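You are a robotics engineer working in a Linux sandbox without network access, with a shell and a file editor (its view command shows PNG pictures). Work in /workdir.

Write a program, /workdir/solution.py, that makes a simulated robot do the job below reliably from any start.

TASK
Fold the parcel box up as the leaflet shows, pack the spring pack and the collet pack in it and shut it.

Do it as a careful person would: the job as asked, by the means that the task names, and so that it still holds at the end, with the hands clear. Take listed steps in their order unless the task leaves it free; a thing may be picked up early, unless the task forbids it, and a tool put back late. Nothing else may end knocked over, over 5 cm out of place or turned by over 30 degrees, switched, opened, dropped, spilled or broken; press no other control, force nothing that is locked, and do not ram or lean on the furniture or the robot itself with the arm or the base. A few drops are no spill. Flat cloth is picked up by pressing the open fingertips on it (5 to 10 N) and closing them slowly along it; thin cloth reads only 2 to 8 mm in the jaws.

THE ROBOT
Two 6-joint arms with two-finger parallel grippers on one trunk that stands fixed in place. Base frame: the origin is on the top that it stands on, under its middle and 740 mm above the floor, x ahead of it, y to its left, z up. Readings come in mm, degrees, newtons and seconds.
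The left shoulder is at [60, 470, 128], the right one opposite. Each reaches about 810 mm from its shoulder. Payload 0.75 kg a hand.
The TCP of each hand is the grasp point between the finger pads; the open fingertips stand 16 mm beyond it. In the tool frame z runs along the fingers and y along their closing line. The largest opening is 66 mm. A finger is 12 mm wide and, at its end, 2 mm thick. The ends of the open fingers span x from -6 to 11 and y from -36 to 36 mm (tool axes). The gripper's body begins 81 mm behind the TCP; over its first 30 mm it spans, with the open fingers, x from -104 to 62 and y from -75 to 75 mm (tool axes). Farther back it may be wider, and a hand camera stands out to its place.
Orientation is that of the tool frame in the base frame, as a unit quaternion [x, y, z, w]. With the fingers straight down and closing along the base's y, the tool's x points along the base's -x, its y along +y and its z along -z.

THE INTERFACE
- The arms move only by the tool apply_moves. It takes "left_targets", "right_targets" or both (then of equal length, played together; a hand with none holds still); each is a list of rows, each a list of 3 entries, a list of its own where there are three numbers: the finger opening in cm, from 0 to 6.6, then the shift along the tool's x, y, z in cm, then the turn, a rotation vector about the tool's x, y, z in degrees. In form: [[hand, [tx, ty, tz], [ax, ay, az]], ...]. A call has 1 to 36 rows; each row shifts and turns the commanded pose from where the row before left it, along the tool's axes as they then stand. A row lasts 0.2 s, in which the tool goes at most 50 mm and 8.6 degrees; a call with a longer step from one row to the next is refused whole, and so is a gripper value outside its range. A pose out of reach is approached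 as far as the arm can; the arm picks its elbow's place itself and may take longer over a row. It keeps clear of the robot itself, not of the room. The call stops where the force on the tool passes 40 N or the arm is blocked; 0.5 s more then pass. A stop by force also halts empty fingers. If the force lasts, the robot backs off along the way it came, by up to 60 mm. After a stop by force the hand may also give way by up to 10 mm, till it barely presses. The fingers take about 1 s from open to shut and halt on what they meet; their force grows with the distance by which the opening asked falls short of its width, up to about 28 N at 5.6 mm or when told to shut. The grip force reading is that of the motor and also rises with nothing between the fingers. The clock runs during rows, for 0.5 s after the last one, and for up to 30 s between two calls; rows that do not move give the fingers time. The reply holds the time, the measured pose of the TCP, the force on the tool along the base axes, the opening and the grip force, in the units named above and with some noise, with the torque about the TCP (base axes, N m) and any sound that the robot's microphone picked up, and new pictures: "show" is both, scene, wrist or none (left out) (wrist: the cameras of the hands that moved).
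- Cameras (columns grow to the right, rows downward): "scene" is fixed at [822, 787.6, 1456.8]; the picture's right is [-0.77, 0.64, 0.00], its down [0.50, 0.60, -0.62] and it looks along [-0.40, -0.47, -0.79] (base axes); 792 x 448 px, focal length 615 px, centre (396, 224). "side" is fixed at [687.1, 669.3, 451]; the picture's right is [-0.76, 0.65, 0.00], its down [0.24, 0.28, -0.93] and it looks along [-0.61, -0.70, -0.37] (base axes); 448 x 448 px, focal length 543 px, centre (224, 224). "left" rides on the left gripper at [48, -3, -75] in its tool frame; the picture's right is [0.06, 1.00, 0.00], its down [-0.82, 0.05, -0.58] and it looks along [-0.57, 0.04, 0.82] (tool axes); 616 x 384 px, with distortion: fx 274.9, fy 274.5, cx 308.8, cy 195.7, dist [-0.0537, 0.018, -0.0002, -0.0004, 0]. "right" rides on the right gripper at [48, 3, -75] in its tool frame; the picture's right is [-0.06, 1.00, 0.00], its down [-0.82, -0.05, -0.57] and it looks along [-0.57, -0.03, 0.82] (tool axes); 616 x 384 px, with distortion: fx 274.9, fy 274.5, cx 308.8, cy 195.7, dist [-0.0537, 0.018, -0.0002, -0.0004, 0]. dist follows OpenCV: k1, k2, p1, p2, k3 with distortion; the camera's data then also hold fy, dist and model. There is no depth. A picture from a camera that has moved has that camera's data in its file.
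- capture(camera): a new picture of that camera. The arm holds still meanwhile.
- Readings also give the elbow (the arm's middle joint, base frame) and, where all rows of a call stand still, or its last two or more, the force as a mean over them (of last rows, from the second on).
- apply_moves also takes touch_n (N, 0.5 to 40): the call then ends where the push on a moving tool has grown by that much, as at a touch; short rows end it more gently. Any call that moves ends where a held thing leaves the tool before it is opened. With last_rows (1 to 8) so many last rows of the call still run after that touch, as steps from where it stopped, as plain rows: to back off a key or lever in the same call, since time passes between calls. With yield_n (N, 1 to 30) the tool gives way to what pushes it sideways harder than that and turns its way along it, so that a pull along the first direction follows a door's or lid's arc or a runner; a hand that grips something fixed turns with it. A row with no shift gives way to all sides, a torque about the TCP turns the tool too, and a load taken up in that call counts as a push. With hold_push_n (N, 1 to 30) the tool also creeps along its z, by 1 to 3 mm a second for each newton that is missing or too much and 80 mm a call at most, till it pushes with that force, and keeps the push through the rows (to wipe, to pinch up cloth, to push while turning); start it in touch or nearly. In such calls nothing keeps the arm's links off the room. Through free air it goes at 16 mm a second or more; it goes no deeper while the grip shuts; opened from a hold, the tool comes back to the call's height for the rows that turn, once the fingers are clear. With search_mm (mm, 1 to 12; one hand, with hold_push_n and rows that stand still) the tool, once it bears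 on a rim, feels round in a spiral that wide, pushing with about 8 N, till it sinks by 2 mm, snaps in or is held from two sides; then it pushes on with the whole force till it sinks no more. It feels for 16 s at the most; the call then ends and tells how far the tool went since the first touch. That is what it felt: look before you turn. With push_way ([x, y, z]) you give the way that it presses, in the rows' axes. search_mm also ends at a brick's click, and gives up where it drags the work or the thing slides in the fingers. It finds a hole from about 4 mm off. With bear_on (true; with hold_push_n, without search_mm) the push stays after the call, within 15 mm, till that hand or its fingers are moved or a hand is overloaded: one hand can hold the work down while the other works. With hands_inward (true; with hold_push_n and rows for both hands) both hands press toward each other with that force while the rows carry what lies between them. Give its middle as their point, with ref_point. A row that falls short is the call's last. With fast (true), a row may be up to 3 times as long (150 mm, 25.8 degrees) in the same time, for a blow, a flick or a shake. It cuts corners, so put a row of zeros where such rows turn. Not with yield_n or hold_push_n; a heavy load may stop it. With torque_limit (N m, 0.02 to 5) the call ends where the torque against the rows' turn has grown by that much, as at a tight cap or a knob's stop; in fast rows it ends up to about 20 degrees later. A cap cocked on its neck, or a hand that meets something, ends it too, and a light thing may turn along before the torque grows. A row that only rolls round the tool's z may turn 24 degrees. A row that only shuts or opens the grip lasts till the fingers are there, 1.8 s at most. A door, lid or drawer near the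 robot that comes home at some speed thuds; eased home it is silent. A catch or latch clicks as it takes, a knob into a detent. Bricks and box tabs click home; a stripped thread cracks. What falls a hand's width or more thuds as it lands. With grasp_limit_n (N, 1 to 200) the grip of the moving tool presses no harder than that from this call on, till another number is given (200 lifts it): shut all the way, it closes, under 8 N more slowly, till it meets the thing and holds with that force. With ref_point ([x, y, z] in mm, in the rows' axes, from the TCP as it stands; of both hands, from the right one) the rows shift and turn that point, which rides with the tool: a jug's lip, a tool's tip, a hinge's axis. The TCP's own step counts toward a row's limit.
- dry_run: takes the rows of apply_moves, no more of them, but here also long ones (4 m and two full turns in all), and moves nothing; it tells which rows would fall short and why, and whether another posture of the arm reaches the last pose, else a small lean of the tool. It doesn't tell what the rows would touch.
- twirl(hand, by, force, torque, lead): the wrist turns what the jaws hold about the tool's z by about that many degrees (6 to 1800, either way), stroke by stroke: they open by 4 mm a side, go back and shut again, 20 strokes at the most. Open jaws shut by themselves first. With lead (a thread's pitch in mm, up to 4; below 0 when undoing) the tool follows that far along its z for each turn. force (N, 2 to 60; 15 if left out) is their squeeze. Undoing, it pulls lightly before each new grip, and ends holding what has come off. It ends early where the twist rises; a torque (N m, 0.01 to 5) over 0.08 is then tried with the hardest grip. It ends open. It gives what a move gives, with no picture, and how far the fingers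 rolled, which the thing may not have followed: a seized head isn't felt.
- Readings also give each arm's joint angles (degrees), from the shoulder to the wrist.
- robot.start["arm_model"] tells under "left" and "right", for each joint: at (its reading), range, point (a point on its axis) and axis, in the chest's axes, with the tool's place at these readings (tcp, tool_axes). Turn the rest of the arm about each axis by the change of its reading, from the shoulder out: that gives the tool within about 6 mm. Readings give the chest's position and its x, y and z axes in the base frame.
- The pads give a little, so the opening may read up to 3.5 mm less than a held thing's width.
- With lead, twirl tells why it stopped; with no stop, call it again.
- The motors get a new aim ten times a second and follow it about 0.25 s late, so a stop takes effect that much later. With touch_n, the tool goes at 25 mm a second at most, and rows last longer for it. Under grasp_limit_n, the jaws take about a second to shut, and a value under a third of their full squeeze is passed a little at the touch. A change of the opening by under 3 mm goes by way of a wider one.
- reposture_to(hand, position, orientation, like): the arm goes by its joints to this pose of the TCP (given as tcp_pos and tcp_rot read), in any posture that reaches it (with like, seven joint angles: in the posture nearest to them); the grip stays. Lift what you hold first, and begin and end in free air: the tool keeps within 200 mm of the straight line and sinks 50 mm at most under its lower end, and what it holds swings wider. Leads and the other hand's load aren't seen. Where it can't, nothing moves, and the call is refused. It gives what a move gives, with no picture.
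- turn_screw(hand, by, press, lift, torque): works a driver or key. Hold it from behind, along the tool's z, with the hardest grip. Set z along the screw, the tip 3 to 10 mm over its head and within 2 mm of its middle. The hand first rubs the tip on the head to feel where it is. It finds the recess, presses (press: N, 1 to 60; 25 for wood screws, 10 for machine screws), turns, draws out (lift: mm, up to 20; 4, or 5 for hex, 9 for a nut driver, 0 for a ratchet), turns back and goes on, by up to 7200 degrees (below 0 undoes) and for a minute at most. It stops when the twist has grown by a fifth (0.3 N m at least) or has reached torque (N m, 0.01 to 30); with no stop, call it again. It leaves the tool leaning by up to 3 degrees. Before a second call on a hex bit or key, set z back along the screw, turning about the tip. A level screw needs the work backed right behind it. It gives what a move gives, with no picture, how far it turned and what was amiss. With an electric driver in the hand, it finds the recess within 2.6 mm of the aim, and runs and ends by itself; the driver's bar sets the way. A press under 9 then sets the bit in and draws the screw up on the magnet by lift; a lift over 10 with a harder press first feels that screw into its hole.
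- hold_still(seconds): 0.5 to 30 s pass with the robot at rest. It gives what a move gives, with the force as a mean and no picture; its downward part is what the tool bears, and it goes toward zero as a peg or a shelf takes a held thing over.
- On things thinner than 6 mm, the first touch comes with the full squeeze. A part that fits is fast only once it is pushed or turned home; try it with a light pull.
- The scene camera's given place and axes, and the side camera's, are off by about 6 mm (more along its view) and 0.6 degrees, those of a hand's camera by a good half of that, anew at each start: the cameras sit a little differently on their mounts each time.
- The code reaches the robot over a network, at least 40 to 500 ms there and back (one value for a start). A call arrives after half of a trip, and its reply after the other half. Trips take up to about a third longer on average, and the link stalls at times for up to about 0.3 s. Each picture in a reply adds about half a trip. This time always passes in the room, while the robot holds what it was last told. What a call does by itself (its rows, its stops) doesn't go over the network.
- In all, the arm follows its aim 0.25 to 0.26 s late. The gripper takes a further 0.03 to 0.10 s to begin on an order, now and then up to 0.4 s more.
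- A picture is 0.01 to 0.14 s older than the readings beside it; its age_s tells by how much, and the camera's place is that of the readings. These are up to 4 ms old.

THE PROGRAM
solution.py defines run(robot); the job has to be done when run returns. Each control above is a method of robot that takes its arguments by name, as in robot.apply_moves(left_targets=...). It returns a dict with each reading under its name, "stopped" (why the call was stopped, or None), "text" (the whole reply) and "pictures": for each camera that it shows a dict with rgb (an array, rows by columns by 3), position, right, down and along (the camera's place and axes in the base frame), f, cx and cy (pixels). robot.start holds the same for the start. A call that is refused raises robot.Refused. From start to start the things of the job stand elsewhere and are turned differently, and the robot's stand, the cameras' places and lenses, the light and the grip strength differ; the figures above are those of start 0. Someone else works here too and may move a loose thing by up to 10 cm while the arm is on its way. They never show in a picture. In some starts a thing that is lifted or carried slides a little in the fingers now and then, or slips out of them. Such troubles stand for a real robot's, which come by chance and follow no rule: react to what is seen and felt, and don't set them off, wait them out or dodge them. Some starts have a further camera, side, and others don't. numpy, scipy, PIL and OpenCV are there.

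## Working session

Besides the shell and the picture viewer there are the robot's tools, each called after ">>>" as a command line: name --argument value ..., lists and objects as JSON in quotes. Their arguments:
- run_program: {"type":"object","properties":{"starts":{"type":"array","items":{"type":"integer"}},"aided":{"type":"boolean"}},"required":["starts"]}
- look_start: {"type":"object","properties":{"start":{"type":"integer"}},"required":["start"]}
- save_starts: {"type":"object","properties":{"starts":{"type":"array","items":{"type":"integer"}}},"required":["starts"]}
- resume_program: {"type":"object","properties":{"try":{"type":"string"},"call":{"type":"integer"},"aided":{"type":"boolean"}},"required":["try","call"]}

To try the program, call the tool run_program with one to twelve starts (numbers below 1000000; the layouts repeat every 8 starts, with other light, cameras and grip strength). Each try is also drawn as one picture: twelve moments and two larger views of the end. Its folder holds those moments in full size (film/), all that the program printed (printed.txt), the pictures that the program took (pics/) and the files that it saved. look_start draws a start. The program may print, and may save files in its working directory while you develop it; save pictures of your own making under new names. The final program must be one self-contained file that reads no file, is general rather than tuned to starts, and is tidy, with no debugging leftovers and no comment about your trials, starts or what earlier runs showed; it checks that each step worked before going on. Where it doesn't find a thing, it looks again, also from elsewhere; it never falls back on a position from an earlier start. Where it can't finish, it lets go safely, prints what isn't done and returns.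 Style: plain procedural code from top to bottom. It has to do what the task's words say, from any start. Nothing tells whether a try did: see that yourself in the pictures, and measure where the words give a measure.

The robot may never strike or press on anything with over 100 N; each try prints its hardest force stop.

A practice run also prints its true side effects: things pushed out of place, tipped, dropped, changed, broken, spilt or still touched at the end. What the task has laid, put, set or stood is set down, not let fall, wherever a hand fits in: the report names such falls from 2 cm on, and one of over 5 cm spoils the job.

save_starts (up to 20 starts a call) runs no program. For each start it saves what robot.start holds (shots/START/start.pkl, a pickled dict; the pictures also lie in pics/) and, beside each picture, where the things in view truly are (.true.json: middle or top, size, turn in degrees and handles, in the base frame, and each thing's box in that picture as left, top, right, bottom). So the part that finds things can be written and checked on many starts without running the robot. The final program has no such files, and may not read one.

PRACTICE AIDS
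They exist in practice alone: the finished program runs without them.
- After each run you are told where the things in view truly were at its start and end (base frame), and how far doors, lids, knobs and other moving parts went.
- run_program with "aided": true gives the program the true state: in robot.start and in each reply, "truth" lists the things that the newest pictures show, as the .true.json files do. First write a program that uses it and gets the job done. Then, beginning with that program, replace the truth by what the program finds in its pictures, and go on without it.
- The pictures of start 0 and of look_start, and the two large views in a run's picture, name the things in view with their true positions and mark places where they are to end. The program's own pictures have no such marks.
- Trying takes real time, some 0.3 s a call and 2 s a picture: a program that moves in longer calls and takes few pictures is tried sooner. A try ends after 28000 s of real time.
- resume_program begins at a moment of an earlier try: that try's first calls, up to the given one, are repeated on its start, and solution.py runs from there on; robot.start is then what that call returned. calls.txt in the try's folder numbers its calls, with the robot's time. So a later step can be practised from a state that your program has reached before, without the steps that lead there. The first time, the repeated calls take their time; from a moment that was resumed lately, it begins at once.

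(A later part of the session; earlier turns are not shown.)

```bash
cd /workdir; cat dev/e_lid.py; cat dev/f_main.py; cat dev/g_run.py
```

```text
def tipped(angle):
    """The motion that tips the box onto its front edge."""
    return S['box'] @ turned(np.array([0, 98.1, 0]), [-np.radians(angle), 0, 0]) @ inv(S['box'])


def pinch_front():
    h, pinch = S['F'], front_pinch()
    hover(F=(raised(pinch, 80), 36))
    move({h: [(pinch, 36), (pinch, 0)]}, step=15, rest=3)
    check_grip(h, 5, 13)


def release_front():
    move({S['F']: [(None, 36)]}, rest=3)
    move({S['F']: [(raised(goal(S['F']), 75), None)]})


def slide_box(to):
    """Slide the box by its front wall."""
    pinch_front()
    S['box'] = to
    move({S['F']: [(front_pinch(), 0)]}, step=10, turn=2, rest=2)
    release_front()


def lid_grasp(r=22, **folds):
    return flap_grasp('flap', folds, 0, [-1, 0, 0], r)


def raise_back():
    """Tip the box to lift the lid off the bench, take the lid by its flap, push the ears in and raise the back wall."""
    h, k, pinch = S['F'], S['K'], front_pinch()

    def ears(b, z, lean):
        return tool([0, b, z], -tilted(toward(h), lean), toward(h), (8, 0, 16))

    flat = dict(back=-3, lid=0, flap=0)
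    pinch_front()
    hover(K=(tipped(30) @ lid_grasp(75, **flat), 66))
    move({h: [(tipped(t) @ pinch, 0) for t in range(0, 31, 5)]}, step=8, turn=3, rest=3)
    snap('tipped'); where(h)
    move({k: [(tipped(30) @ lid_grasp(**flat), grip) for grip in (66, 0)]}, rest=4)
    move({h: [(tipped(30 - t) @ pinch, 0) for t in range(0, 31, 5)],
          k: [(tipped(30 - t) @ lid_grasp(back=t / 5 - 3, lid=t / 6, flap=0.7 * t), 0) for t in range(0, 31, 5)]}, step=8, turn=3)
    check_grip(k, 0.8, 6)
    release_front()
    hover(F=(ears(-140, 80, 22), 56))
    move({h: [(ears(-145, 10, 10), 56)]}, free=[h])
    move({h: [(ears(-80, 10, 10), 56)]}, step=8)
    snap('ears')
    move({h: [(ears(-80, 8, 45), 56)]}, free=[h])
    move({h: [(ears(-80, 3, 45), 56), (pressed(h, ears(-80, 3, 45), -20 * UP, (8, 0, 16)), 56)]}, step=8)
    move({k: [(lid_grasp(back=t, lid=min(9, 5 + t / 4), flap=21 - 0.42 * t), 0) for t in np.linspace(3, 92, 15)]}, step=12, turn=3)
    snap('back'); where(k)
    move({k: [(lid_grasp(back=92 - 60 * t, lid=9 - 11 * t, flap=18 * t - 18), 0) for t in np.linspace(0, 1, 8)]}, step=15)
    move({k: [(None, 40)]}, rest=3)
    move({k: [(lid_grasp(70, back=30, lid=0, flap=0), 40), (raised(lid_grasp(70, back=30, lid=0, flap=0), 70), 40)]})
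    move({h: [(ears(-80, 3, 45), 10), (ears(-80, 14, 45), 10)]}, step=8)
    move({h: [(ears(-50, 40, 35), 10), (ears(-20, 90, 20), 10)]})


def crease_wing(s):
    """Pinch one of the lid's wings and bend it over."""
    h, k, name, slant = S['F'], S['K'], ('wing', s), np.radians(29 - 14 * s)

    def grasp(angle, back=0):
        P = panel_pose(name, {**S['folds'], name: angle})
        z = np.array([-s * np.sin(slant), np.cos(slant), 0])
        x = np.array([-s * np.cos(slant), -np.sin(slant), 0])
        return tool(at(P, np.array([s * 108, -292, 1.5]) - back * z), P[:3, :3] @ z, P[:3, :3] @ x, (3, 0, 16))

    hold, start = holding_pose(h, 0, -30, 30), S['folds'][name]
    hover(K=(raised(grasp(start, 40), 70), 50), F=(raised(hold, 90), 0))
    hold_down(h, hold, 20)
    move({k: [(grasp(start, 39), 50)]}, free=[k])
    move({k: [(grasp(start), 50), (grasp(start), 0)]}, step=12, rest=4)
    check_grip(k, 0.8, 6)
    move({k: [(grasp(t), 0) for t in np.linspace(start, 110, 12)]}, turn=6)
    snap('over'); where(k)
    move({k: [(grasp(t), 0) for t in range(105, 59, -10)]}, turn=6)
    move({k: [(None, 30)]}, rest=3)
    move({k: [(grasp(60, 40), 30), (raised(grasp(60, 40), 70), 30)]})
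    lift_off(h, hold)


def crease_flap():
    """Pinch the lid's flap and bend it over."""
    h, k = S['F'], S['K']
    hold = holding_pose(h, 0, -30, 30)
    hover(K=(raised(lid_grasp(58), 80), 50), F=(raised(hold, 90), 0))
    hold_down(h, hold, 20)
    move({k: [(lid_grasp(56), 50)]}, free=[k])
    move({k: [(lid_grasp(), 50), (lid_grasp(), 0)]}, rest=4)
    check_grip(k, 0.8, 6)
    move({k: [(lid_grasp(back=23, lid=3, flap=t), 0) for t in np.linspace(S['folds']['flap'], 120, 13)]}, step=15)
    snap('flap'); where(k)
    move({k: [(lid_grasp(back=23, lid=3, flap=t), 0) for t in range(110, 59, -10)]}, step=15)
    move({k: [(None, 40)]}, rest=3)
    move({k: [(lid_grasp(70, back=23, lid=3, flap=58), 40)]})
    lift_off(h, hold)


# ---- Packing ----

def pack_grasp(P):
    """The grasp from above across a pack that lies at pose P."""
    P = inv(S['box']) @ P
    return tool(P[:3, 3] + 3 * UP, -UP, -P[:3, 0] * np.copysign(1, P[0, 0]), (3, 0, 16))


def at_base(P):
    return np.linalg.norm(from_base(P[:3, 3])) < 122


def leaning_out(spot, lean):
    """The pose that puts the fingertips on this spot, leaning away from the arm's own base."""
    B = inv(S['box'])
    out = B[:3, :3] @ unit(from_base(spot))
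    out = unit([max(out[0], 0.25), out[1], 0])
    return tool(at(B, spot), -tilted(out, lean), -out, (-2, 0, 16))


def over_pack(P, height):
    """The pose and opening from which the front hand's camera looks down on a pack."""
    if at_base(P):
        return leaning_out(P[:3, 3] - from_base(P[:3, 3]) + 135 * unit(from_base(P[:3, 3])) + height * UP, 35), 66
    return raised(pack_grasp(P), height) @ mat([27, 0, 0]), 66


def in_box(P):
    return np.abs(at(inv(S['box']), P[:3, 3])).max() < 80


def see_pack(view, name, P, reach=60):
    """A pack's pose, if the view shows it lying flat near P."""
    clear, P = search_pack(view, name, P[:3, 3], reach, 1.25, 3 * in_box(P))
    packed(name, clear, P)  # DEBUG
    return P if clear > 0.3 else None


def inspect_pack(name, P):
    """Look at a pack's supposed place from right above; give its pose, if it is there, and the view."""
    hover(F=over_pack(P, 115))
    view = glance([S['F']])[0]
    return see_pack(view, name, P), view


def find_pack(name):
    """Seek a pack in the scene picture and from the hands' cameras; give its pose and a close view of it."""
    for spot in (None, (130, 270, 190), (0, 270, 190), (50, 380, 120), (120, 400, 120)):
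        if spot is None:
            go_to_rest()
        else:
            hover(F=over_pack(mat([spot[0], spot[1] * S['box'][1, 1], 0]), spot[2]))
        finds = [search_pack(view, name, S['box'][:3, 3] * [0.8, 3, 0], 420, 2.5, 0) for view in (scene_view(), *glance(HANDS))]
        for clear, P in sorted(finds, key=lambda find: -find[0]):
            if clear > 0.08:
                P, view = inspect_pack(name, P)
                if P is not None:
                    return P, view
    raise Mishap(f'the {name} pack is not to be seen')


def way_clear(name, P, view):
    """The shortest shift of a pack that gives the fingers room: beside the arm's own base, the box's walls and the other pack."""
    other = next(n for n in PACKS if n != name)
    beside = see_pack(view, other, P, 150)
    grid = np.arange(-144, 145, 6)
    shifts = np.stack(np.meshgrid(grid, grid, [0]), -1).reshape(-1, 3)
    shifts = shifts[np.argsort(np.linalg.norm(shifts, axis=1))]

    def room(shifts, tall, low):
        spots = np.array([(x, y, 0) for x in np.linspace(-1, 1, 7) for y in (-1, 0, 1)])
        reach = np.abs(at(inv(S['box']), at(P, spots * tall) + shifts[:, None])[..., :2]).max(2)
        gaps = 88 - reach if in_box(P) else reach - 99
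        if beside is not None:
            near = np.abs(at(inv(beside), at(P, spots * low) + shifts[:, None])[..., :2]) - [PACKS[other][0] / 2, 22.5]
            gaps = np.minimum(gaps, near.max(2))
        return gaps.min(1)

    ends, size = P[:3, 3] + shifts, (PACKS[name][0] / 2, 22.5, 0)
    spare = np.minimum(room(shifts, (25, 52, 0), (14, 37, 0)), np.linalg.norm(from_base(ends), axis=1) - 200)
    passage = np.min([room(shifts * t, size, size) for t in (0.25, 0.5, 0.75, 1)], 0)
    good = (spare > 18) & (passage >= min(passage[0], 5)) & (ends[:, 0] > 15) & (ends[:, 0] < 300)
    return None if spare[0] > 0 else shifts[good.argmax()]


def draw_pack(P, shift):
    """Draw a pack along the bench under two fingertips."""
    h, B, radius = S['F'], inv(S['box']), from_base(P[:3, 3])
    distance = np.linalg.norm(radius)
    spot = P[:3, 3] + np.clip(140 / distance - 1, 0, 0.12) * radius + 18 * UP
    across = B[:3, :3] @ P[:3, 1] * np.copysign(1, P[:3, 1] @ radius)
    press = leaning_out(spot, 25) if distance < 230 else tool(at(B, spot), -UP, -across, (-2, 0, 16))
    hover(F=(raised(press, 95), 30))
    hold_down(h, press, 9)
    move({h: [(pressed(h, mat(1.04 * shift) @ press, -9 * UP), 30)]}, step=10, rest=2)
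    lift_off(h, mat(shift) @ press)


def draw_from_base(name, P):
    """Draw a pack away from the arm's own base by the corner that sticks out, pressing as far in as the arm lets the fingertips go."""
    def distance(p):
        return np.linalg.norm(from_base(p))

    h, middle = S['F'], P[:3, 3] + 18 * UP
    corner = max((at(P, [x * (PACKS[name][0] / 2 - 3), y * 19.5, 18]) for x in (1, -1) for y in (1, -1)), key=distance)
    for spot in np.linspace(middle, corner, 40):
        press = leaning_out(spot, 35)
        if distance(at(fk(S[h], solve(h, press) - S[h]['off'])[0], [0, 0, 16])) > np.clip(distance(corner) - 12, 112, 122):
            break
    else:
        raise Mishap(f"the {name} pack lies out of reach, under the arm's base")
    shift = 60 * unit(from_base(spot))
    print('   corner', distance(corner), distance(spot), spot)  # DEBUG
    hover(F=(press @ mat([0, 0, -90]), 0))
    move({h: [(press @ mat([0, 0, -14]), 0)]}, free=[h])
    move({h: [(press, 0), (pressed(h, press, -5 * UP), 0)]}, step=4, rest=2)
    where(h, (-2, 0, 16))
    move({h: [(pressed(h, mat(shift) @ press, -5 * UP), 0)]}, step=5, rest=2)
    where(h, (-2, 0, 16))
    lift_off(h, mat(shift) @ press)


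def carry_pack(name, P):
    """Take a pack up and set it down in the free half of the box; give its place there."""
    h = S['F']
    move({h: [over_pack(P, 25)]}, free=[h])
    P, before = see_pack(glance([h])[0], name, P), P
    if P is None or apart(P, before)[0] > 6:
        raise Mishap(f'the {name} pack has moved')
    taken = any(at(inv(S['box']), Q[:3, 3])[1] < 0 for Q in S['packed'].values())
    place = mat(at(S['box'], [0, 33 if taken else -33, 3]), frame(UP, S['box'][:3, 0]))
    grasp, put = pack_grasp(P), pack_grasp(place)
    move({h: [(raised(grasp, 22), 60)]}, step=10)
    move({h: [(grasp, 60)]}, step=5, touch_n=22)
    move({h: [(None, 0)]}, rest=3)
    where(h)
    check_grip(h, 40, 48)
    gate = put if in_box(P) else tool([0, 135, 6], -UP, [-1, 0, 0], (3, 0, 16))
    fault(h, grasp, gate, put)  # DEBUG
    move({h: [(raised(T, 75), 0) for T in (grasp, gate, put)]})
    check_grip(h, 40, 48)
    move({h: [(raised(put, 26), 0)]}, free=[h])
    move({h: [(put, 0)]}, step=5)
    check_grip(h, 40, 48)
    move({h: [(None, 54)]}, rest=3)
    move({h: [(raised(put, 85), 54)]})
    return place


def put_pack(name):
    """Make room for the fingers round a pack and carry it into the box; give its place there."""
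    for _ in range(5):
        P, view = find_pack(name)
        shift = way_clear(name, P, view)
        if shift is not None and in_box(P):
            return P
        if at_base(P):
            draw_from_base(name, P)
        elif shift is None or not shift.any():
            return carry_pack(name, P)
        else:
            draw_pack(P, shift)
        look([S['folds']])
    raise Mishap(f'the {name} pack does not come clear')


def fill_box(*names):
    """Put in each of these packs that is not yet there, and see that all of them lie flat in the box."""
    for name in names:
        if name not in S['packed']:
            S['packed'][name] = put_pack(name)
    for name in names[::-1]:
        P = inspect_pack(name, S['packed'].pop(name))[0]
        if P is None or not in_box(P):
            raise Mishap(f'the {name} pack does not lie in its place')
        S['packed'][name] = P


# ---- Shutting the lid ----

def lid_frame(back, lid):
    """The lid's frame: origin in the middle of its crease, y along it toward the flap, z out of its outer face."""
    return panel_pose('lid', dict(back=back, lid=lid)) @ mat([0, -149.5, 1.5], np.diag([1.0, -1, -1]))


def tuck_wings():
    """Raise the lid, squeeze its wings together and lower them in between the side walls."""
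    h, k = S['F'], S['K']

    def lid_at(angle):
        back = min(90, angle - np.interp(angle, [30, 115], [7, 28])) if angle < 118 else 90
        return lid_frame(back, angle - back)

    def corner(angle, a, off=0, force=0):
        L = lid_at(angle)
        slant, dive = np.radians([np.interp(angle, [30, 115, 150], [66, 20, -10]), np.interp(angle, [30, 80], [8, 27])])
        line, out = np.array([np.cos(dive), 0, -np.sin(dive)]), np.array([np.sin(dive), 0, np.cos(dive)])
        z = -np.cos(slant) * out - np.sin(slant) * np.array([0, 1, 0])
        x = np.cross(z, line)
        middle = np.array([a, 148, off + 1.5]) + line * [-33, 33, 33]
        T = tool(at(L, middle), L[:3, :3] @ z, L[:3, :3] @ x * -np.sign(x[1]), (3, 0, 16))
        return (pressed(k, T, [-force, 0, 0]) if force else T), 66

    def finger(angle, a, force=0):
        T = tool(at(lid_at(angle), [-a, 142, -28]), [0.47, -0.62, -0.62], [0, 1, -1], (3, 0, 16))
        return (pressed(h, T, [force, 0, 0]) if force else T), 0

    under, pinch = corner(30, 125, 25)[0], front_pinch()
    tip = np.clip((34 - S['folds']['back'] - S['folds']['lid']) / 2, 0, 12)
    pinch_front()
    hover(K=(raised(under @ mat([0, 0, -70]), 165), 66))
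    move({h: [(tipped(tip) @ pinch, 0)]}, turn=3)
    move({k: [(under @ mat([0, 0, -70]), 66), (under, 66)]})
    snap('under'); where(k)
    move({h: [(pinch, 0)], k: [corner(30, 125)]}, step=8, turn=3)
    move({k: [corner(t, 125) for t in np.linspace(35, 115, 15)]}, step=15, turn=4)
    snap('raised'); where(k)
    release_front()
    hover(F=(finger(115, 135)[0] @ mat([0, 0, -60]), 0))
    move({h: [finger(115, 122)]}, free=[h])
    move({h: [finger(115, 108), finger(115, 84, 5)], k: [corner(115, 108), corner(115, 82, 0, 5)]}, step=6, rest=2)
    snap('squeezed'); where(h); where(k)
    angles = np.linspace(115, 152, 10)
    move({h: [finger(t, 84, 5) for t in angles], k: [corner(t, 82, 0, 5) for t in angles]}, step=8, turn=3)
    snap('lowered'); where(h); where(k)
    move({h: [finger(152, 90), finger(152, 115)], k: [corner(152, 90), corner(152, 100)]}, step=8)
    move({h: [(raised(goal(h), 90), None)], k: [(raised(goal(k), 50), None)]})


def tuck_flap():
    """Bend the flap in behind the front wall, with the other hand behind the box, and press the lid home."""
    h, k = S['F'], S['K']

    def astride(angle, l, off=0, force=0):
        L = lid_frame(90, angle)
        T, gap = two_tips(at(L, [0, l, off - 17])[1:], at(L, [0, 160, off + 1.5])[1:], -30, 1)
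        return (pressed(h, T, [0, -force, 0]) if force else T), min(66, gap + 1)

    def behind(b, force=0, up=0):
        T = tool([-30, b, 44 + up], -tilted(toward(k), 40), toward(k), (-2, 0, 16))
        return (pressed(k, T, [0, force, 0]) if force else T), 50

    angle = S['folds']['lid'] + S['folds']['back'] - 90
    hover(F=astride(angle, 208, 60), K=behind(-130, 0, 70))
    move({h: [astride(angle, 208), astride(68, 208)]}, step=10)
    move({k: [behind(-115), behind(-99)]}, step=12)
    move({h: [astride(70, 197), astride(70, 179, 0, 8)], k: [behind(-98), behind(-98, 8)]}, step=4, rest=4)
    snap('flap'); where(h); where(k)
    move({h: [astride(t, 179, 0, 8) for t in (76, 82)]}, step=4, rest=2)
    snap('lid82'); where(h)
    move({h: [astride(82, 185), astride(82, 208)], k: [behind(-98), behind(-99)]}, step=4, rest=3)
    T, gap = astride(90, 208)
    move({h: [(T, gap), (pressed(h, T, -10 * UP), gap)]}, step=5, rest=2)
    snap('home'); where(h)
    move({h: [(T, gap), astride(90, 208, 15), astride(90, 208, 90)], k: [behind(-100), behind(-120), behind(-130, 0, 90)]})


# ---- The job ----

def glance(hands):
    """Fresh views from these hands' cameras."""
    play({h: [] for h in hands}, show='wrist')
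    return [make_view(S['last']['pictures'][h], camera_pose(h, S[h]['q']), *S[h]['traits']) for h in hands]


def scene_view():
    r = S['robot'].capture(camera='scene')
    record(r)  # DEBUG
    picture = r['pictures']['scene']
    return make_view(picture, given_pose(picture), *camera_traits([picture]))


def go_to_rest(height=0):
    hover(**{role: (raised(rest_pose(S[role]), height), 66) for role in 'FK'})


def let_go():
    """Take the load off the hands, open them and draw them clear."""
    def ease(h):
        return true_pose(h), S[h]['grip']

    def release(h):
        width = S['last'][h + '_grip_width']
        return None, min(66, width + 14) if S[h]['grip'] < width - 0.8 else S[h]['grip']

    def back_off(h):
        return goal(h) @ mat([0, 0, -35]), None

    def rise(h):
        return raised(goal(h), np.clip(160 - at(goal(h), HULL)[:, 2].min(), 0, 150)), None

    for aim in (ease, release, back_off, rise):
        for h in HANDS:
            try:
                move({h: [aim(h)]}, step=10, rest=3)
            except Mishap as mishap:
                print(f'While letting go: {mishap}.')


def survey():
    """Find the blank, and learn from views of it where each hand truly is."""
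    view = scene_view()
    finds = [search_box([view], plan_frame(210, 0, yaw), S['folds'], 150, range(-30, 31, 3), 10) for yaw in (0, np.pi)]
    _, box = max(finds, key=lambda find: find[0])
    shots = []
    for q in np.radians(SURVEY):
        n = 1 + int(max(np.degrees(np.abs(q - S[h]['goal']).max()) for h in HANDS) / 7)
        play({h: [(p, 66) for p in np.linspace(S[h]['goal'], q, n + 1)[1:]] for h in HANDS}, rest=2, free=HANDS, show='wrist')
        shots += [(h, S[h]['q'], S['last']['pictures'][h]) for h in HANDS]
    for h in HANDS:
        S[h]['traits'] = camera_traits([picture for hand, _, picture in shots if hand == h])
    arms, box, agreeing = calibrate(shots, box)
    if agreeing < 5:
        raise Mishap('the views of the flat blank do not agree')
    for h in HANDS:
        correct_arm(h, *arms[h])
    S['box'], (S['F'], S['K']) = box, HANDS if box[1, 1] > 0 else HANDS[::-1]
    calibrated(agreeing)  # DEBUG


def look(guesses, creases=()):
    """Find the box and measure these creases; if it is not where it was, seek it in the scene picture and look from higher up."""
    expected = guesses[0], S['box']  # DEBUG
    for height in (0, 60, 110):
        attempt('drawing the hands back', go_to_rest, height)
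        fit, box, folds = locate(glance(HANDS), S['box'], guesses, creases)
        looked(creases, fit, box, folds, expected)  # DEBUG
        if fit > SURE - 0.12:
            S['box'], S['folds'] = box, folds
            return
        S['box'], creases = search_box([scene_view()], S['box'], folds, 150, range(-30, 31, 3), 8)[1], PANELS
    raise Stuck('the box cannot be made out')


def attempt(what, step, *args):
    """Run a step; if it goes wrong, let go and say so."""
    try:
        step(*args)
        return True
    except Mishap as mishap:
        print(f'Trouble with {what}: {mishap}.')
        trace()  # DEBUG
        let_go()
        return False


def bring_to(nearest, farthest, b):
    """Have the box square to the robot, so far ahead of the mast and b toward the front hand, where both hands have room."""
    side, margin = np.sign(S['box'][1, 1]), min(14, (farthest - nearest) / 2)
    for _ in range(4):
        x = S['box'][0, 3]
        place = plan_frame(np.clip(x, nearest + margin, farthest - margin), b * side, np.pi * (side > 0))
        if nearest <= x <= farthest and abs(S['box'][1, 3] - b * side) < 9 and apart(place, S['box'])[1] < 3:
            return
        attempt('sliding the box', slide_box if S['folds']['front'] > 75 else slide_blank, place)
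        look([S['folds']])


def secure(what, place, outcome, step, *args):
    """Repeat a step till it has worked. The outcome gives the usual and the least angle of each crease that it bends."""
    for _ in range(5):
        if place:
            bring_to(*place)
        guesses = [{**S['folds'], **{name: usual for name, (usual, _) in outcome.items()}}, S['folds']]
        smooth = attempt(what, step, *args)
        look(guesses[::1 if smooth else -1] if outcome else guesses[:1], outcome)
        if (smooth or outcome) and all(S['folds'][name] >= least for name, (_, least) in outcome.items()):
            return
    raise Stuck(f'{what} keeps going wrong')


# Joint angles from which the hands' cameras survey the flat blank.
SURVEY = [[-21, -24, 144, 57, 90, 50], [23, 3, 115, 33, 87, -85], [46, 16, 81, 15, 86, -128],
          [108, 1, 124, -50, 75, -54], [114, -7, 128, -53, 71, 24], [63, -8, 118, 30, 55, 72], [55, -11, 111, 6, 72, -36]]


def stages():
    """The job's steps: what each does, where the box has to be for it, its outcome, and its function."""
    middle, forward, ways = (206, 218, -20), (220, 232, 66), (1, -1)
    open_lid = {'back': (25, 12), 'lid': (0, -9)}
    latched = {'front': (90, 80), 'top': (84, 0), 'inner': (95, 0),
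               **{name: (89, 0) for s in ways for name in (('side', s), ('ear', s, 1))}}
    return [('the far side wall', (160, 197, -25), {('side', 1): (66, 55)}, fold_side, 1),
            ('the near side wall', (219, 231, -32), {('side', -1): (66, 55)}, fold_side, -1),
            *[('an ear', middle, {('ear', s, e): (71, 55)}, fold_ear, s, e) for e in ways for s in (-1, 1)],
            ('the crease of the inner wall', middle, {'front': (1, -9), 'top': (61, 45)}, crease_top),
            ('the front wall', middle, {'front': (48, 38), 'top': (50, 35)}, raise_front),
            ('the inner wall', middle, latched, roll_front),
            ('the tabs', None, {}, lock_tabs),
            ('the back wall', forward, {**open_lid, 'flap': (0, -9), **{('ear', s, -1): (82, 0) for s in ways}}, raise_back),
            *[('a wing', forward, {**open_lid, ('wing', s): (56, 40)}, crease_wing, s) for s in ways],
            ('the flap', forward, {**open_lid, 'flap': (60, 40)}, crease_flap),
            ('packing the spring pack', None, {}, fill_box, 'spring'),
            ('packing the collet pack', None, {}, fill_box, 'spring', 'collet'),
            ('tucking the wings in', forward, {'back': (90, 75), 'lid': (59, 40), **{('wing', s): (87, 0) for s in ways}}, tuck_wings),
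            ('shutting the lid', None, {'lid': (91, 84), 'flap': (89, 75)}, tuck_flap)]


def run(robot):
    begin(robot)
    steps = stages()
    try:
        if not any(attempt('the survey', survey) for _ in range(3)):
            raise Stuck('the flat blank cannot be made out')
        look([S['folds']])
        while steps:
            secure(*steps[0])
            steps.pop(0)
        print('The box is folded, packed and shut.')
    except (Stuck, Mishap, np.linalg.LinAlgError) as trouble:
        let_go()
        print(f'Giving up, as {trouble}. Not done: ' + ', '.join(dict.fromkeys(step[0] for step in steps)) + '.')
```

```bash
cd /workdir; ls runs/063_start69 runs/063_start69/film; ls runs/063_start69/pics | tail -60; cat runs/063_start69/printed.txt; wc -l runs/063_start69/calls.txt; cat runs/063_start58/printed.txt; wc -l runs/063_start58/calls.txt
```

```text
runs/063_start69:
calls.txt
film
film.png
pics
printed.txt
solution.py

runs/063_start69/film:
00_0s.png
01_48s.png
02_84s.png
03_139s.png
04_220s.png
05_311s.png
06_487s.png
07_637s.png
08_763s.png
09_882s.png
10_1013s.png
11_1208s.png
354_right.json
354_right.png
356_left.json
356_left.png
363_left.json
363_left.png
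363_right.json
363_right.png
365_scene.json
365_scene.png
366_left.json
366_left.png
366_right.json
366_right.png
368_left.json
368_left.png
370_left.json
370_left.png
380_left.json
380_left.png
382_left.json
382_left.png
384_left.json
384_left.png
384_right.json
384_right.png
402_left.json
402_left.png
402_right.json
402_right.png
410_left.json
410_left.png
410_right.json
410_right.png
411_scene.json
411_scene.png
413_left.json
413_left.png
413_right.json
413_right.png
420_left.json
420_left.png
420_right.json
420_right.png
438_left.json
438_left.png
438_right.json
438_right.png
456_left.json
456_left.png
456_right.json
456_right.png
474_left.json
474_left.png
474_right.json
474_right.png
492_left.json
492_left.png
492_right.json
492_right.png
Giving up, as tucking the wings in keeps going wrong. Not done: tucking the wings in, shutting the lid.
443 runs/063_start69/calls.txt
Trouble with packing the spring pack: the spring pack has moved.
Giving up, as the box cannot be made out. Not done: tucking the wings in, shutting the lid.
379 runs/063_start58/calls.txt
```

```bash
cd /workdir; cat dev/h_head.py dev/a_core.py dev/b_card.py
```

```text
"""Fold a parcel box from its flat blank, pack the spring pack and the collet pack in it, and shut it.

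Lengths are in mm. Steps are planned in the box's own frame (see plan_frame). The hand on the side of the
front wall is called F, the hand on the side of the lid K. S holds what is known of the arms and the box.
"""
import re

import cv2
import numpy as np
from scipy.optimize import least_squares
from scipy.spatial.transform import Rotation as Rot

HANDS = ('left', 'right')
J6 = [0, 1, 3, 4, 5, 6]  # the joints that move, out of the seven that are read
UP = np.array([0, 0, 1.0])
HULL = [(0, 0, 16), (62, 0, -81), (-110, 0, -92), (0, 75, -81), (0, -75, -81)]  # the gripper's outmost points
STIFFNESS = [140, 260, 450, 60, 180, 20]  # of the joints, in N m per radian
S = {}


class Mishap(Exception):
    """A step went wrong and has to be tried again."""


class Stuck(Exception):
    """A step keeps going wrong."""


# ---- Poses ----

def unit(v):
    v = np.asarray(v, float)
    return v / np.linalg.norm(v)


def rotm(v):
    return cv2.Rodrigues(np.asarray(v, float))[0]


def rotv(R):
    return Rot.from_matrix(R).as_rotvec()


def mat(p, R=None):
    """The pose with this place and rotation."""
    T = np.eye(4)
    T[:3, 3] = p
    if R is not None:
        T[:3, :3] = R
    return T


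def inv(T):
    return mat(-T[:3, :3].T @ T[:3, 3], T[:3, :3].T)


def at(T, p):
    """These points, carried by the pose T."""
    return np.asarray(p, float) @ T[:3, :3].T + T[:3, 3]


def turned(point, turn):
    """The motion that turns about this point by this rotation vector."""
    R = rotm(turn)
    return mat(point - R @ point, R)


def frame(z, x):
    """The rotation with this z axis and an x axis as near to x as may be."""
    z = unit(z)
    x = unit(np.asarray(x, float) - z * np.dot(x, z))
    return np.column_stack([x, np.cross(z, x), z])


def ortho(R):
    u, _, v = np.linalg.svd(R)
    return u @ v


def blend(A, B, s):
    """The pose a fraction s of the way from A to B."""
    return mat(A[:3, 3] + s * (B[:3, 3] - A[:3, 3]), A[:3, :3] @ rotm(s * rotv(A[:3, :3].T @ B[:3, :3])))


def apart(A, B):
    """How far two poses are apart, in mm and in degrees."""
    return np.linalg.norm(A[:3, 3] - B[:3, 3]), np.degrees(np.linalg.norm(rotv(A[:3, :3].T @ B[:3, :3])))


def cross(a, b):
    return np.stack([a[..., 1] * b[..., 2] - a[..., 2] * b[..., 1], a[..., 2] * b[..., 0] - a[..., 0] * b[..., 2],
                     a[..., 0] * b[..., 1] - a[..., 1] * b[..., 0]], -1)


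# ---- The arms ----

def fk(A, q):
    """The tool's pose, and each joint's place and axis, at these joint angles."""
    R, t = np.eye(3), np.zeros(3)
    pts, axs = np.zeros((6, 3)), np.zeros((6, 3))
    for i in range(6):
        pts[i], axs[i] = R @ A['pt'][i] + t, R @ A['ax'][i]
        Q = rotm(axs[i] * (q[i] - A['at'][i]))
        R, t = Q @ R, Q @ (t - pts[i]) + pts[i]
    return mat(t, R) @ A['T'], pts, axs


def jac(T, pts, axs):
    return np.vstack([cross(axs, T[:3, 3] - pts).T, axs.T])


def ik(A, T, q):
    """Joint angles near q for a pose, and by how much they miss it."""
    q = np.array(q, float)
    W = np.array([1, 1, 1, 200, 200, 200.])
    for _ in range(50):
        F, pts, axs = fk(A, q)
        e = np.r_[T[:3, 3] - F[:3, 3], rotv(T[:3, :3] @ F[:3, :3].T)] * W
        if np.abs(e).max() < 0.02:
            break
        J = jac(F, pts, axs) * W[:, None]
        d = np.linalg.solve(J.T @ J + 10 * np.eye(6), J.T @ e)
        q = np.clip(q + d * min(1, 0.4 / np.abs(d).max()), *A['lim'].T)
    return q, np.abs(e).max()


def read_pose(r, h):
    return mat(r[h + '_tcp_pos'], Rot.from_quat(r[h + '_tcp_rot']).as_matrix())


def read_q(r, h):
    """An arm's joint angles, refined by the reading of its tool's pose."""
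    return ik({**S[h], 'lim': S[h]['lim'] + [-1, 1]}, S[h]['stand'] @ read_pose(r, h), np.radians(np.array(r[h + '_joint angles'])[J6]))[0]


def true_pose(h):
    """Where a hand truly is, with the errors of its joints' readings taken out."""
    return fk(S[h], S[h]['q'] + S[h]['off'])[0]


def goal(h):
    """Where a hand was last sent."""
    return fk(S[h], S[h]['goal'])[0]


def begin(robot):
    """Set up the arms' models from the robot's first readings."""
    r = robot.start
    S.update(robot=robot, last=r, clicks=0, packed={}, folds=dict.fromkeys(PANELS, 0.0))
    for h in HANDS:
        m = r['arm_model'][h]
        o = np.array([0, 0, r['chest position'][2]], float)
        S[h] = dict(at=np.radians(np.array(m['at'])[J6]), lim=np.radians(np.array(m['range'])[J6]),
                    pt=np.array(m['point'])[J6] + o, ax=np.array([unit(m['axis'][i]) for i in J6]),
                    T=mat(np.array(m['tcp']) + o, ortho(np.array(m['tool_axes']).T)),
                    off=np.zeros(6), stand=np.eye(4), grip=66.0, servo=np.array([0.18, 0.10, 0.2, 0.42]), way=np.zeros(6))
        S[h]['cov'] = np.diag(np.r_[np.zeros(6), 0.04, 0.03, 0.2, 0.1] ** 2)
        S[h]['q'] = read_q(r, h)
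        S[h]['mount'] = inv(read_pose(r, h)) @ given_pose(r['pictures'][h])
        resync(h)


def lag_terms(A, q, way):
    """How far each joint rests from its aim: a fixed part, and a part linear in the servo figures (radians)."""
    _, pts, _ = fk(A, q)
    r = np.linalg.norm((pts - pts[1])[:, :2], axis=1) * np.sign((pts - pts[1])[:, :2] @ (pts[4] - pts[1])[:2])
    load = (7.2 * r[2] + 3.3 * r[3] + 2.8 * r[4] + 7.1 * r[5]) / 1000
    L = np.zeros((6, 4))
    L[1, :2] = load, -way[1] * (load + 4.5)
    L[2, 2:] = 1, -way[2]
    return np.radians(-way * [0.14, 0, 0, 0.16, 0.27, 0.15]), np.radians(L)


def lag(A, q, way):
    fixed, L = lag_terms(A, q, way)
    return fixed + L @ A['servo']


def resync(h):
    """Take a hand's present place as its aim, as the robot does after a stop."""
    A = S[h]
    A['way'] = np.zeros(6)
    A['goal'] = A['q'] + A['off']
    A['cmd'] = fk(A, A['q'] - lag(A, A['q'], A['way']))[0]
    doubt(h)


def doubt(h):
    """Take the robot's hidden aim for this hand to be only roughly known."""
    A, X = S[h], np.eye(6)
    X[:3, 3:] = cross(np.eye(3), -A['cmd'][:3, 3]).T
    A['cov'][:6, :], A['cov'][:, :6] = 0, 0
    A['cov'][:6, :6] = X @ np.diag(np.array([4, 4, 7, 0.012, 0.012, 0.012]) ** 2) @ X.T


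def learn(h):
    """After a free move, refine the estimate of the robot's hidden aim and of the joints' friction."""
    A = S[h]
    qc, _ = ik(A, A['cmd'], A['q'])
    F, pts, axs = fk(A, qc)
    X = np.eye(6)
    X[:3, 3:] = cross(np.eye(3), F[:3, 3]).T
    fixed, L = lag_terms(A, A['q'], A['way'])
    H = np.hstack([np.linalg.pinv(jac(F, pts, axs)) @ X, L])
    y = A['q'] - qc - fixed - L @ A['servo']
    sd = np.radians([0.1, 0.2, 0.18, 0.2, 0.2, 0.25]) + np.radians([.1, .8, .3, .1, .2, .1]) * (1 - np.abs(A['way']))
    C = H @ A['cov'] @ H.T
    sd *= np.maximum(1, np.abs(y) / np.sqrt(np.diag(C) + sd ** 2) / 1.5)
    K = A['cov'] @ H.T @ np.linalg.inv(C + np.diag(sd ** 2))
    x = K @ y
    A['cov'] = A['cov'] - K @ H @ A['cov']
    A['cmd'] = mat(x[:3], rotm(x[3:6])) @ A['cmd']
    A['servo'] = A['servo'] + x[6:]


def note(r):
    """Take in a reply of the robot's."""
    S['last'] = r
    S['clicks'] += r['text'].count('click')
    for h in HANDS:
        S[h]['q'] = read_q(r, h)
    record(r)  # DEBUG


def play(tracks, rest=1, free=(), **options):
    """Run joint tracks {hand: [(q, grip), ...]} of equal length, with the joints' lag made up for."""
    rows, steps = {h: [] for h in tracks}, []
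    for i in range(len(next(iter(tracks.values())))):
        aims = {}
        for h, track in tracks.items():
            A, (q, grip) = S[h], track[i]
            A['way'] = np.clip(A['way'] + (q - A['goal']) / np.radians(0.15), -1, 1)
            A['goal'], A['grip'] = q, grip
            aims[h] = fk(A, q - A['off'] - lag(A, q, A['way']))[0]
        n = 1 + int(max(max(d / 49, a / 8.4) for d, a in (apart(S[h]['cmd'], aims[h]) for h in tracks)))
        steps += [i] * n
        for h in tracks:
            start = S[h]['cmd']
            rows[h] += [row_to(h, blend(start, aims[h], k / n)) for k in range(1, n + 1)]
    for h in tracks:
        rows[h] += [row_to(h, S[h]['cmd'])] * rest
    for i in range(0, len(steps) + rest, 36):
        extra = options if i + 36 >= len(steps) + rest else {}
        try:
            r = S['robot'].apply_moves(**{h + '_targets': rows[h][i:i + 36] for h in tracks}, **extra)
        except S['robot'].Refused as refusal:
            r = {**S['last'], 'stopped': None, 'text': f'out of reach: {refusal}'}
        note(r)
        if r['stopped'] or 'out of reach' in r['text']:
            print(' STOP', r['stopped'], [l for l in r['text'].split('\n') if 'out of reach' in l])  # DEBUG
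            whole = {h: tracks.get(h) or [(S[h]['goal'], S[h]['grip'])] * (steps[-1] + 1 if steps else 1) for h in HANDS}
            for h in HANDS if r['stopped'] else tracks:
                resync(h)
            slip = re.search(r'row (\d+) \((left|right) hand\): the held thing left', r['stopped'] or '')
            done = steps[min(i + int(slip[1]), len(steps) - 1)] if slip and steps else 0
            if not slip or whole[slip[2]][done][1] == 0:
                raise Mishap(r['stopped'] or 'a pose was out of reach')
            # Card that slides along half-open fingers is reported as lost, but the move may go on.
            return play({h: track[done:] for h, track in whole.items()}, rest, **options)
    for h in free:
        learn(h)


def row_to(h, aim):
    """The row that brings a hand's commanded pose to this aim."""
    D, S[h]['cmd'] = inv(S[h]['cmd']) @ aim, aim
    return [float(S[h]['grip']) / 10, (D[:3, 3] / 10).tolist(), np.degrees(rotv(D[:3, :3])).tolist()]


def move(paths, step=25, turn=5, joints=False, **options):
    """Move through the waypoints {hand: [(pose, grip), ...]}, straight or by the joints."""
    tracks = {h: [] for h in paths}
    now = {h: (S[h]['goal'], S[h]['grip']) for h in paths}
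    for i in range(max(len(p) for p in paths.values())):
        legs, n = {}, 1
        for h, path in paths.items():
            T, grip = path[min(i, len(path) - 1)]
            start = fk(S[h], now[h][0])[0]
            T = start if T is None else T
            d, a = apart(start, T)
            q = None
            if joints:
                q = solve(h, T)
                a = max(a, np.degrees(np.abs(q - now[h][0]).max()) * 0.7)
            legs[h] = start, T, q, now[h][1] if grip is None else grip
            n = max(n, int(np.ceil(d / step)), int(np.ceil(a / turn)))
        for h, (start, T, end, grip) in legs.items():
            q = q0 = now[h][0]
            for k in range(1, n + 1):
                if joints:
                    q = q0 + (end - q0) * k / n
                else:
                    q, miss = ik(S[h], blend(start, T, k / n), q)
                    if miss > 3:
                        raise Mishap(f'the {h} hand cannot reach its place')
                tracks[h].append((q, grip))
            now[h] = q, grip
    play(tracks, **options)


def solve(h, T):
    """Joint angles for a pose, in the elbow-up posture with the wrist bent down."""
    A = S[h]
    best = None
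    wrist = at(T, [0, 0, -200])[:2] - A['pt'][1][:2]
    side = 1 if h == 'right' else -1
    for roll in (0, 1.8, -1.8):
        q, miss = ik(A, T, [side * np.arctan2(wrist[1], wrist[0]), 0.3, 1.4, 0, 1.2, roll])
        cost = miss + 5 * (q[4] < 0) + 0.1 * abs(q[3])
        if best is None or cost < best[0]:
            best = cost, q, miss
        if cost < 0.3:
            break
    if best[2] > 3:
        raise Mishap(f'the {h} hand cannot reach its place')
    return best[1]


def plan_frame(x, y, yaw):
    """The box's own frame: a away from the mast, b toward the front wall, z up; mirrored if the front is on the right."""
    front = np.array([np.sin(yaw), -np.cos(yaw), 0])
    out = np.array([front[1], -front[0], 0]) * np.sign(front[1])
    return mat([x, y, 0], np.column_stack([out, front, [0, 0, 1]]))


def tool(p, z, x, tip=(0, 0, 16)):
    """The tool pose that puts its point tip at p, with its axes z and x; all in the box's frame."""
    B = S['box']
    R = frame(B[:3, :3] @ np.asarray(z, float), B[:3, :3] @ np.asarray(x, float))
    tip = np.array(tip, float) * [1, np.linalg.det(B[:3, :3]), 1]
    return mat(at(B, p) - R @ tip, R)


def pressed(h, T, force, tip=(0, 0, 16)):
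    """The aim that makes a hand which is stopped at pose T push with this force (N, in the box's frame)."""
    q = solve(h, T)
    F, pts, axs = fk(S[h], q)
    arms = cross(axs, at(F, np.array(tip) * [1, np.linalg.det(S['box'][:3, :3]), 1]) - pts) / 1000
    return fk(S[h], q + arms @ (S['box'][:3, :3] @ np.asarray(force, float)) / STIFFNESS)[0]


# ---- The blank ----

def both(half):
    """An outline made of this half and its mirror image."""
    return half + [(-a, b) for a, b in half[::-1]]


def make_panels():
    """Each panel of the flat blank: its parent, a point on its crease, the way out from there, and its outline."""
    panels = dict(
        base=(None, (0, 0), (0, 1), both([(91.2, -96.6), (91.2, 96.6)])),
        front=('base', (0, 96.6), (0, 1), both([(92.4, 96.6), (92.4, 149.6)])),
        top=('front', (0, 149.6), (0, 1), both([(88.8, 149.6), (88.8, 156.5)])),
        inner=('top', (0, 156.5), (0, 1), both([(88.8, 156.5), (86, 208), (66, 208), (66, 210.9), (35, 210.9), (35, 208)])),
        back=('base', (0, -96.6), (0, -1), both([(91.3, -149.5), (91.3, -96.6)])),
        lid=('back', (0, -149.5), (0, -1), both([(87, -332.6), (87, -149.5)])),
        flap=('lid', (0, -332.6), (0, -1), both([(70, -376.6), (82, -332.6)])))
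    side = [(91.2, -93.1), (144.3, -93.1), (144.3, 93.1), (91.2, 93.1)]
    wing = [(87, 155), (100, 158.5), (116.4, 175.7), (131.7, 204), (131.7, 308), (87, 325)]
    ear = [(94.7, 93.1), (142.4, 93.1), (142.4, 133), (132.8, 152.5), (94.7, 152.5)]
    for s in (1, -1):
        panels['side', s] = 'base', (91.2 * s, 0), (s, 0), [(s * a, b) for a, b in side]
        panels['wing', s] = 'lid', (87 * s, 0), (s, 0), [(s * a, -b) for a, b in wing]
        for e in (1, -1):
            panels['ear', s, e] = ('side', s), (0, 93.1 * e), (0, e), [(s * a, e * b) for a, b in ear]
    return panels


PANELS = make_panels()
PACKS = dict(spring=(110, 2, 0), collet=(75, 0, 2))  # length, strongest and weakest colour channel; each is 45 wide and 18 high


def panel_pose(name, folds):
    """Where a panel of the flat blank goes, in the box's frame, with the creases at these angles (degrees)."""
    parent, point, out, _ = PANELS[name]
    if parent is None:
        return np.eye(4)
    p = np.array([*point, 1.5])
    R = rotm(np.array([out[1], -out[0], 0]) * np.radians(folds[name]))
    return panel_pose(parent, folds) @ mat(p - R @ p, R)
```

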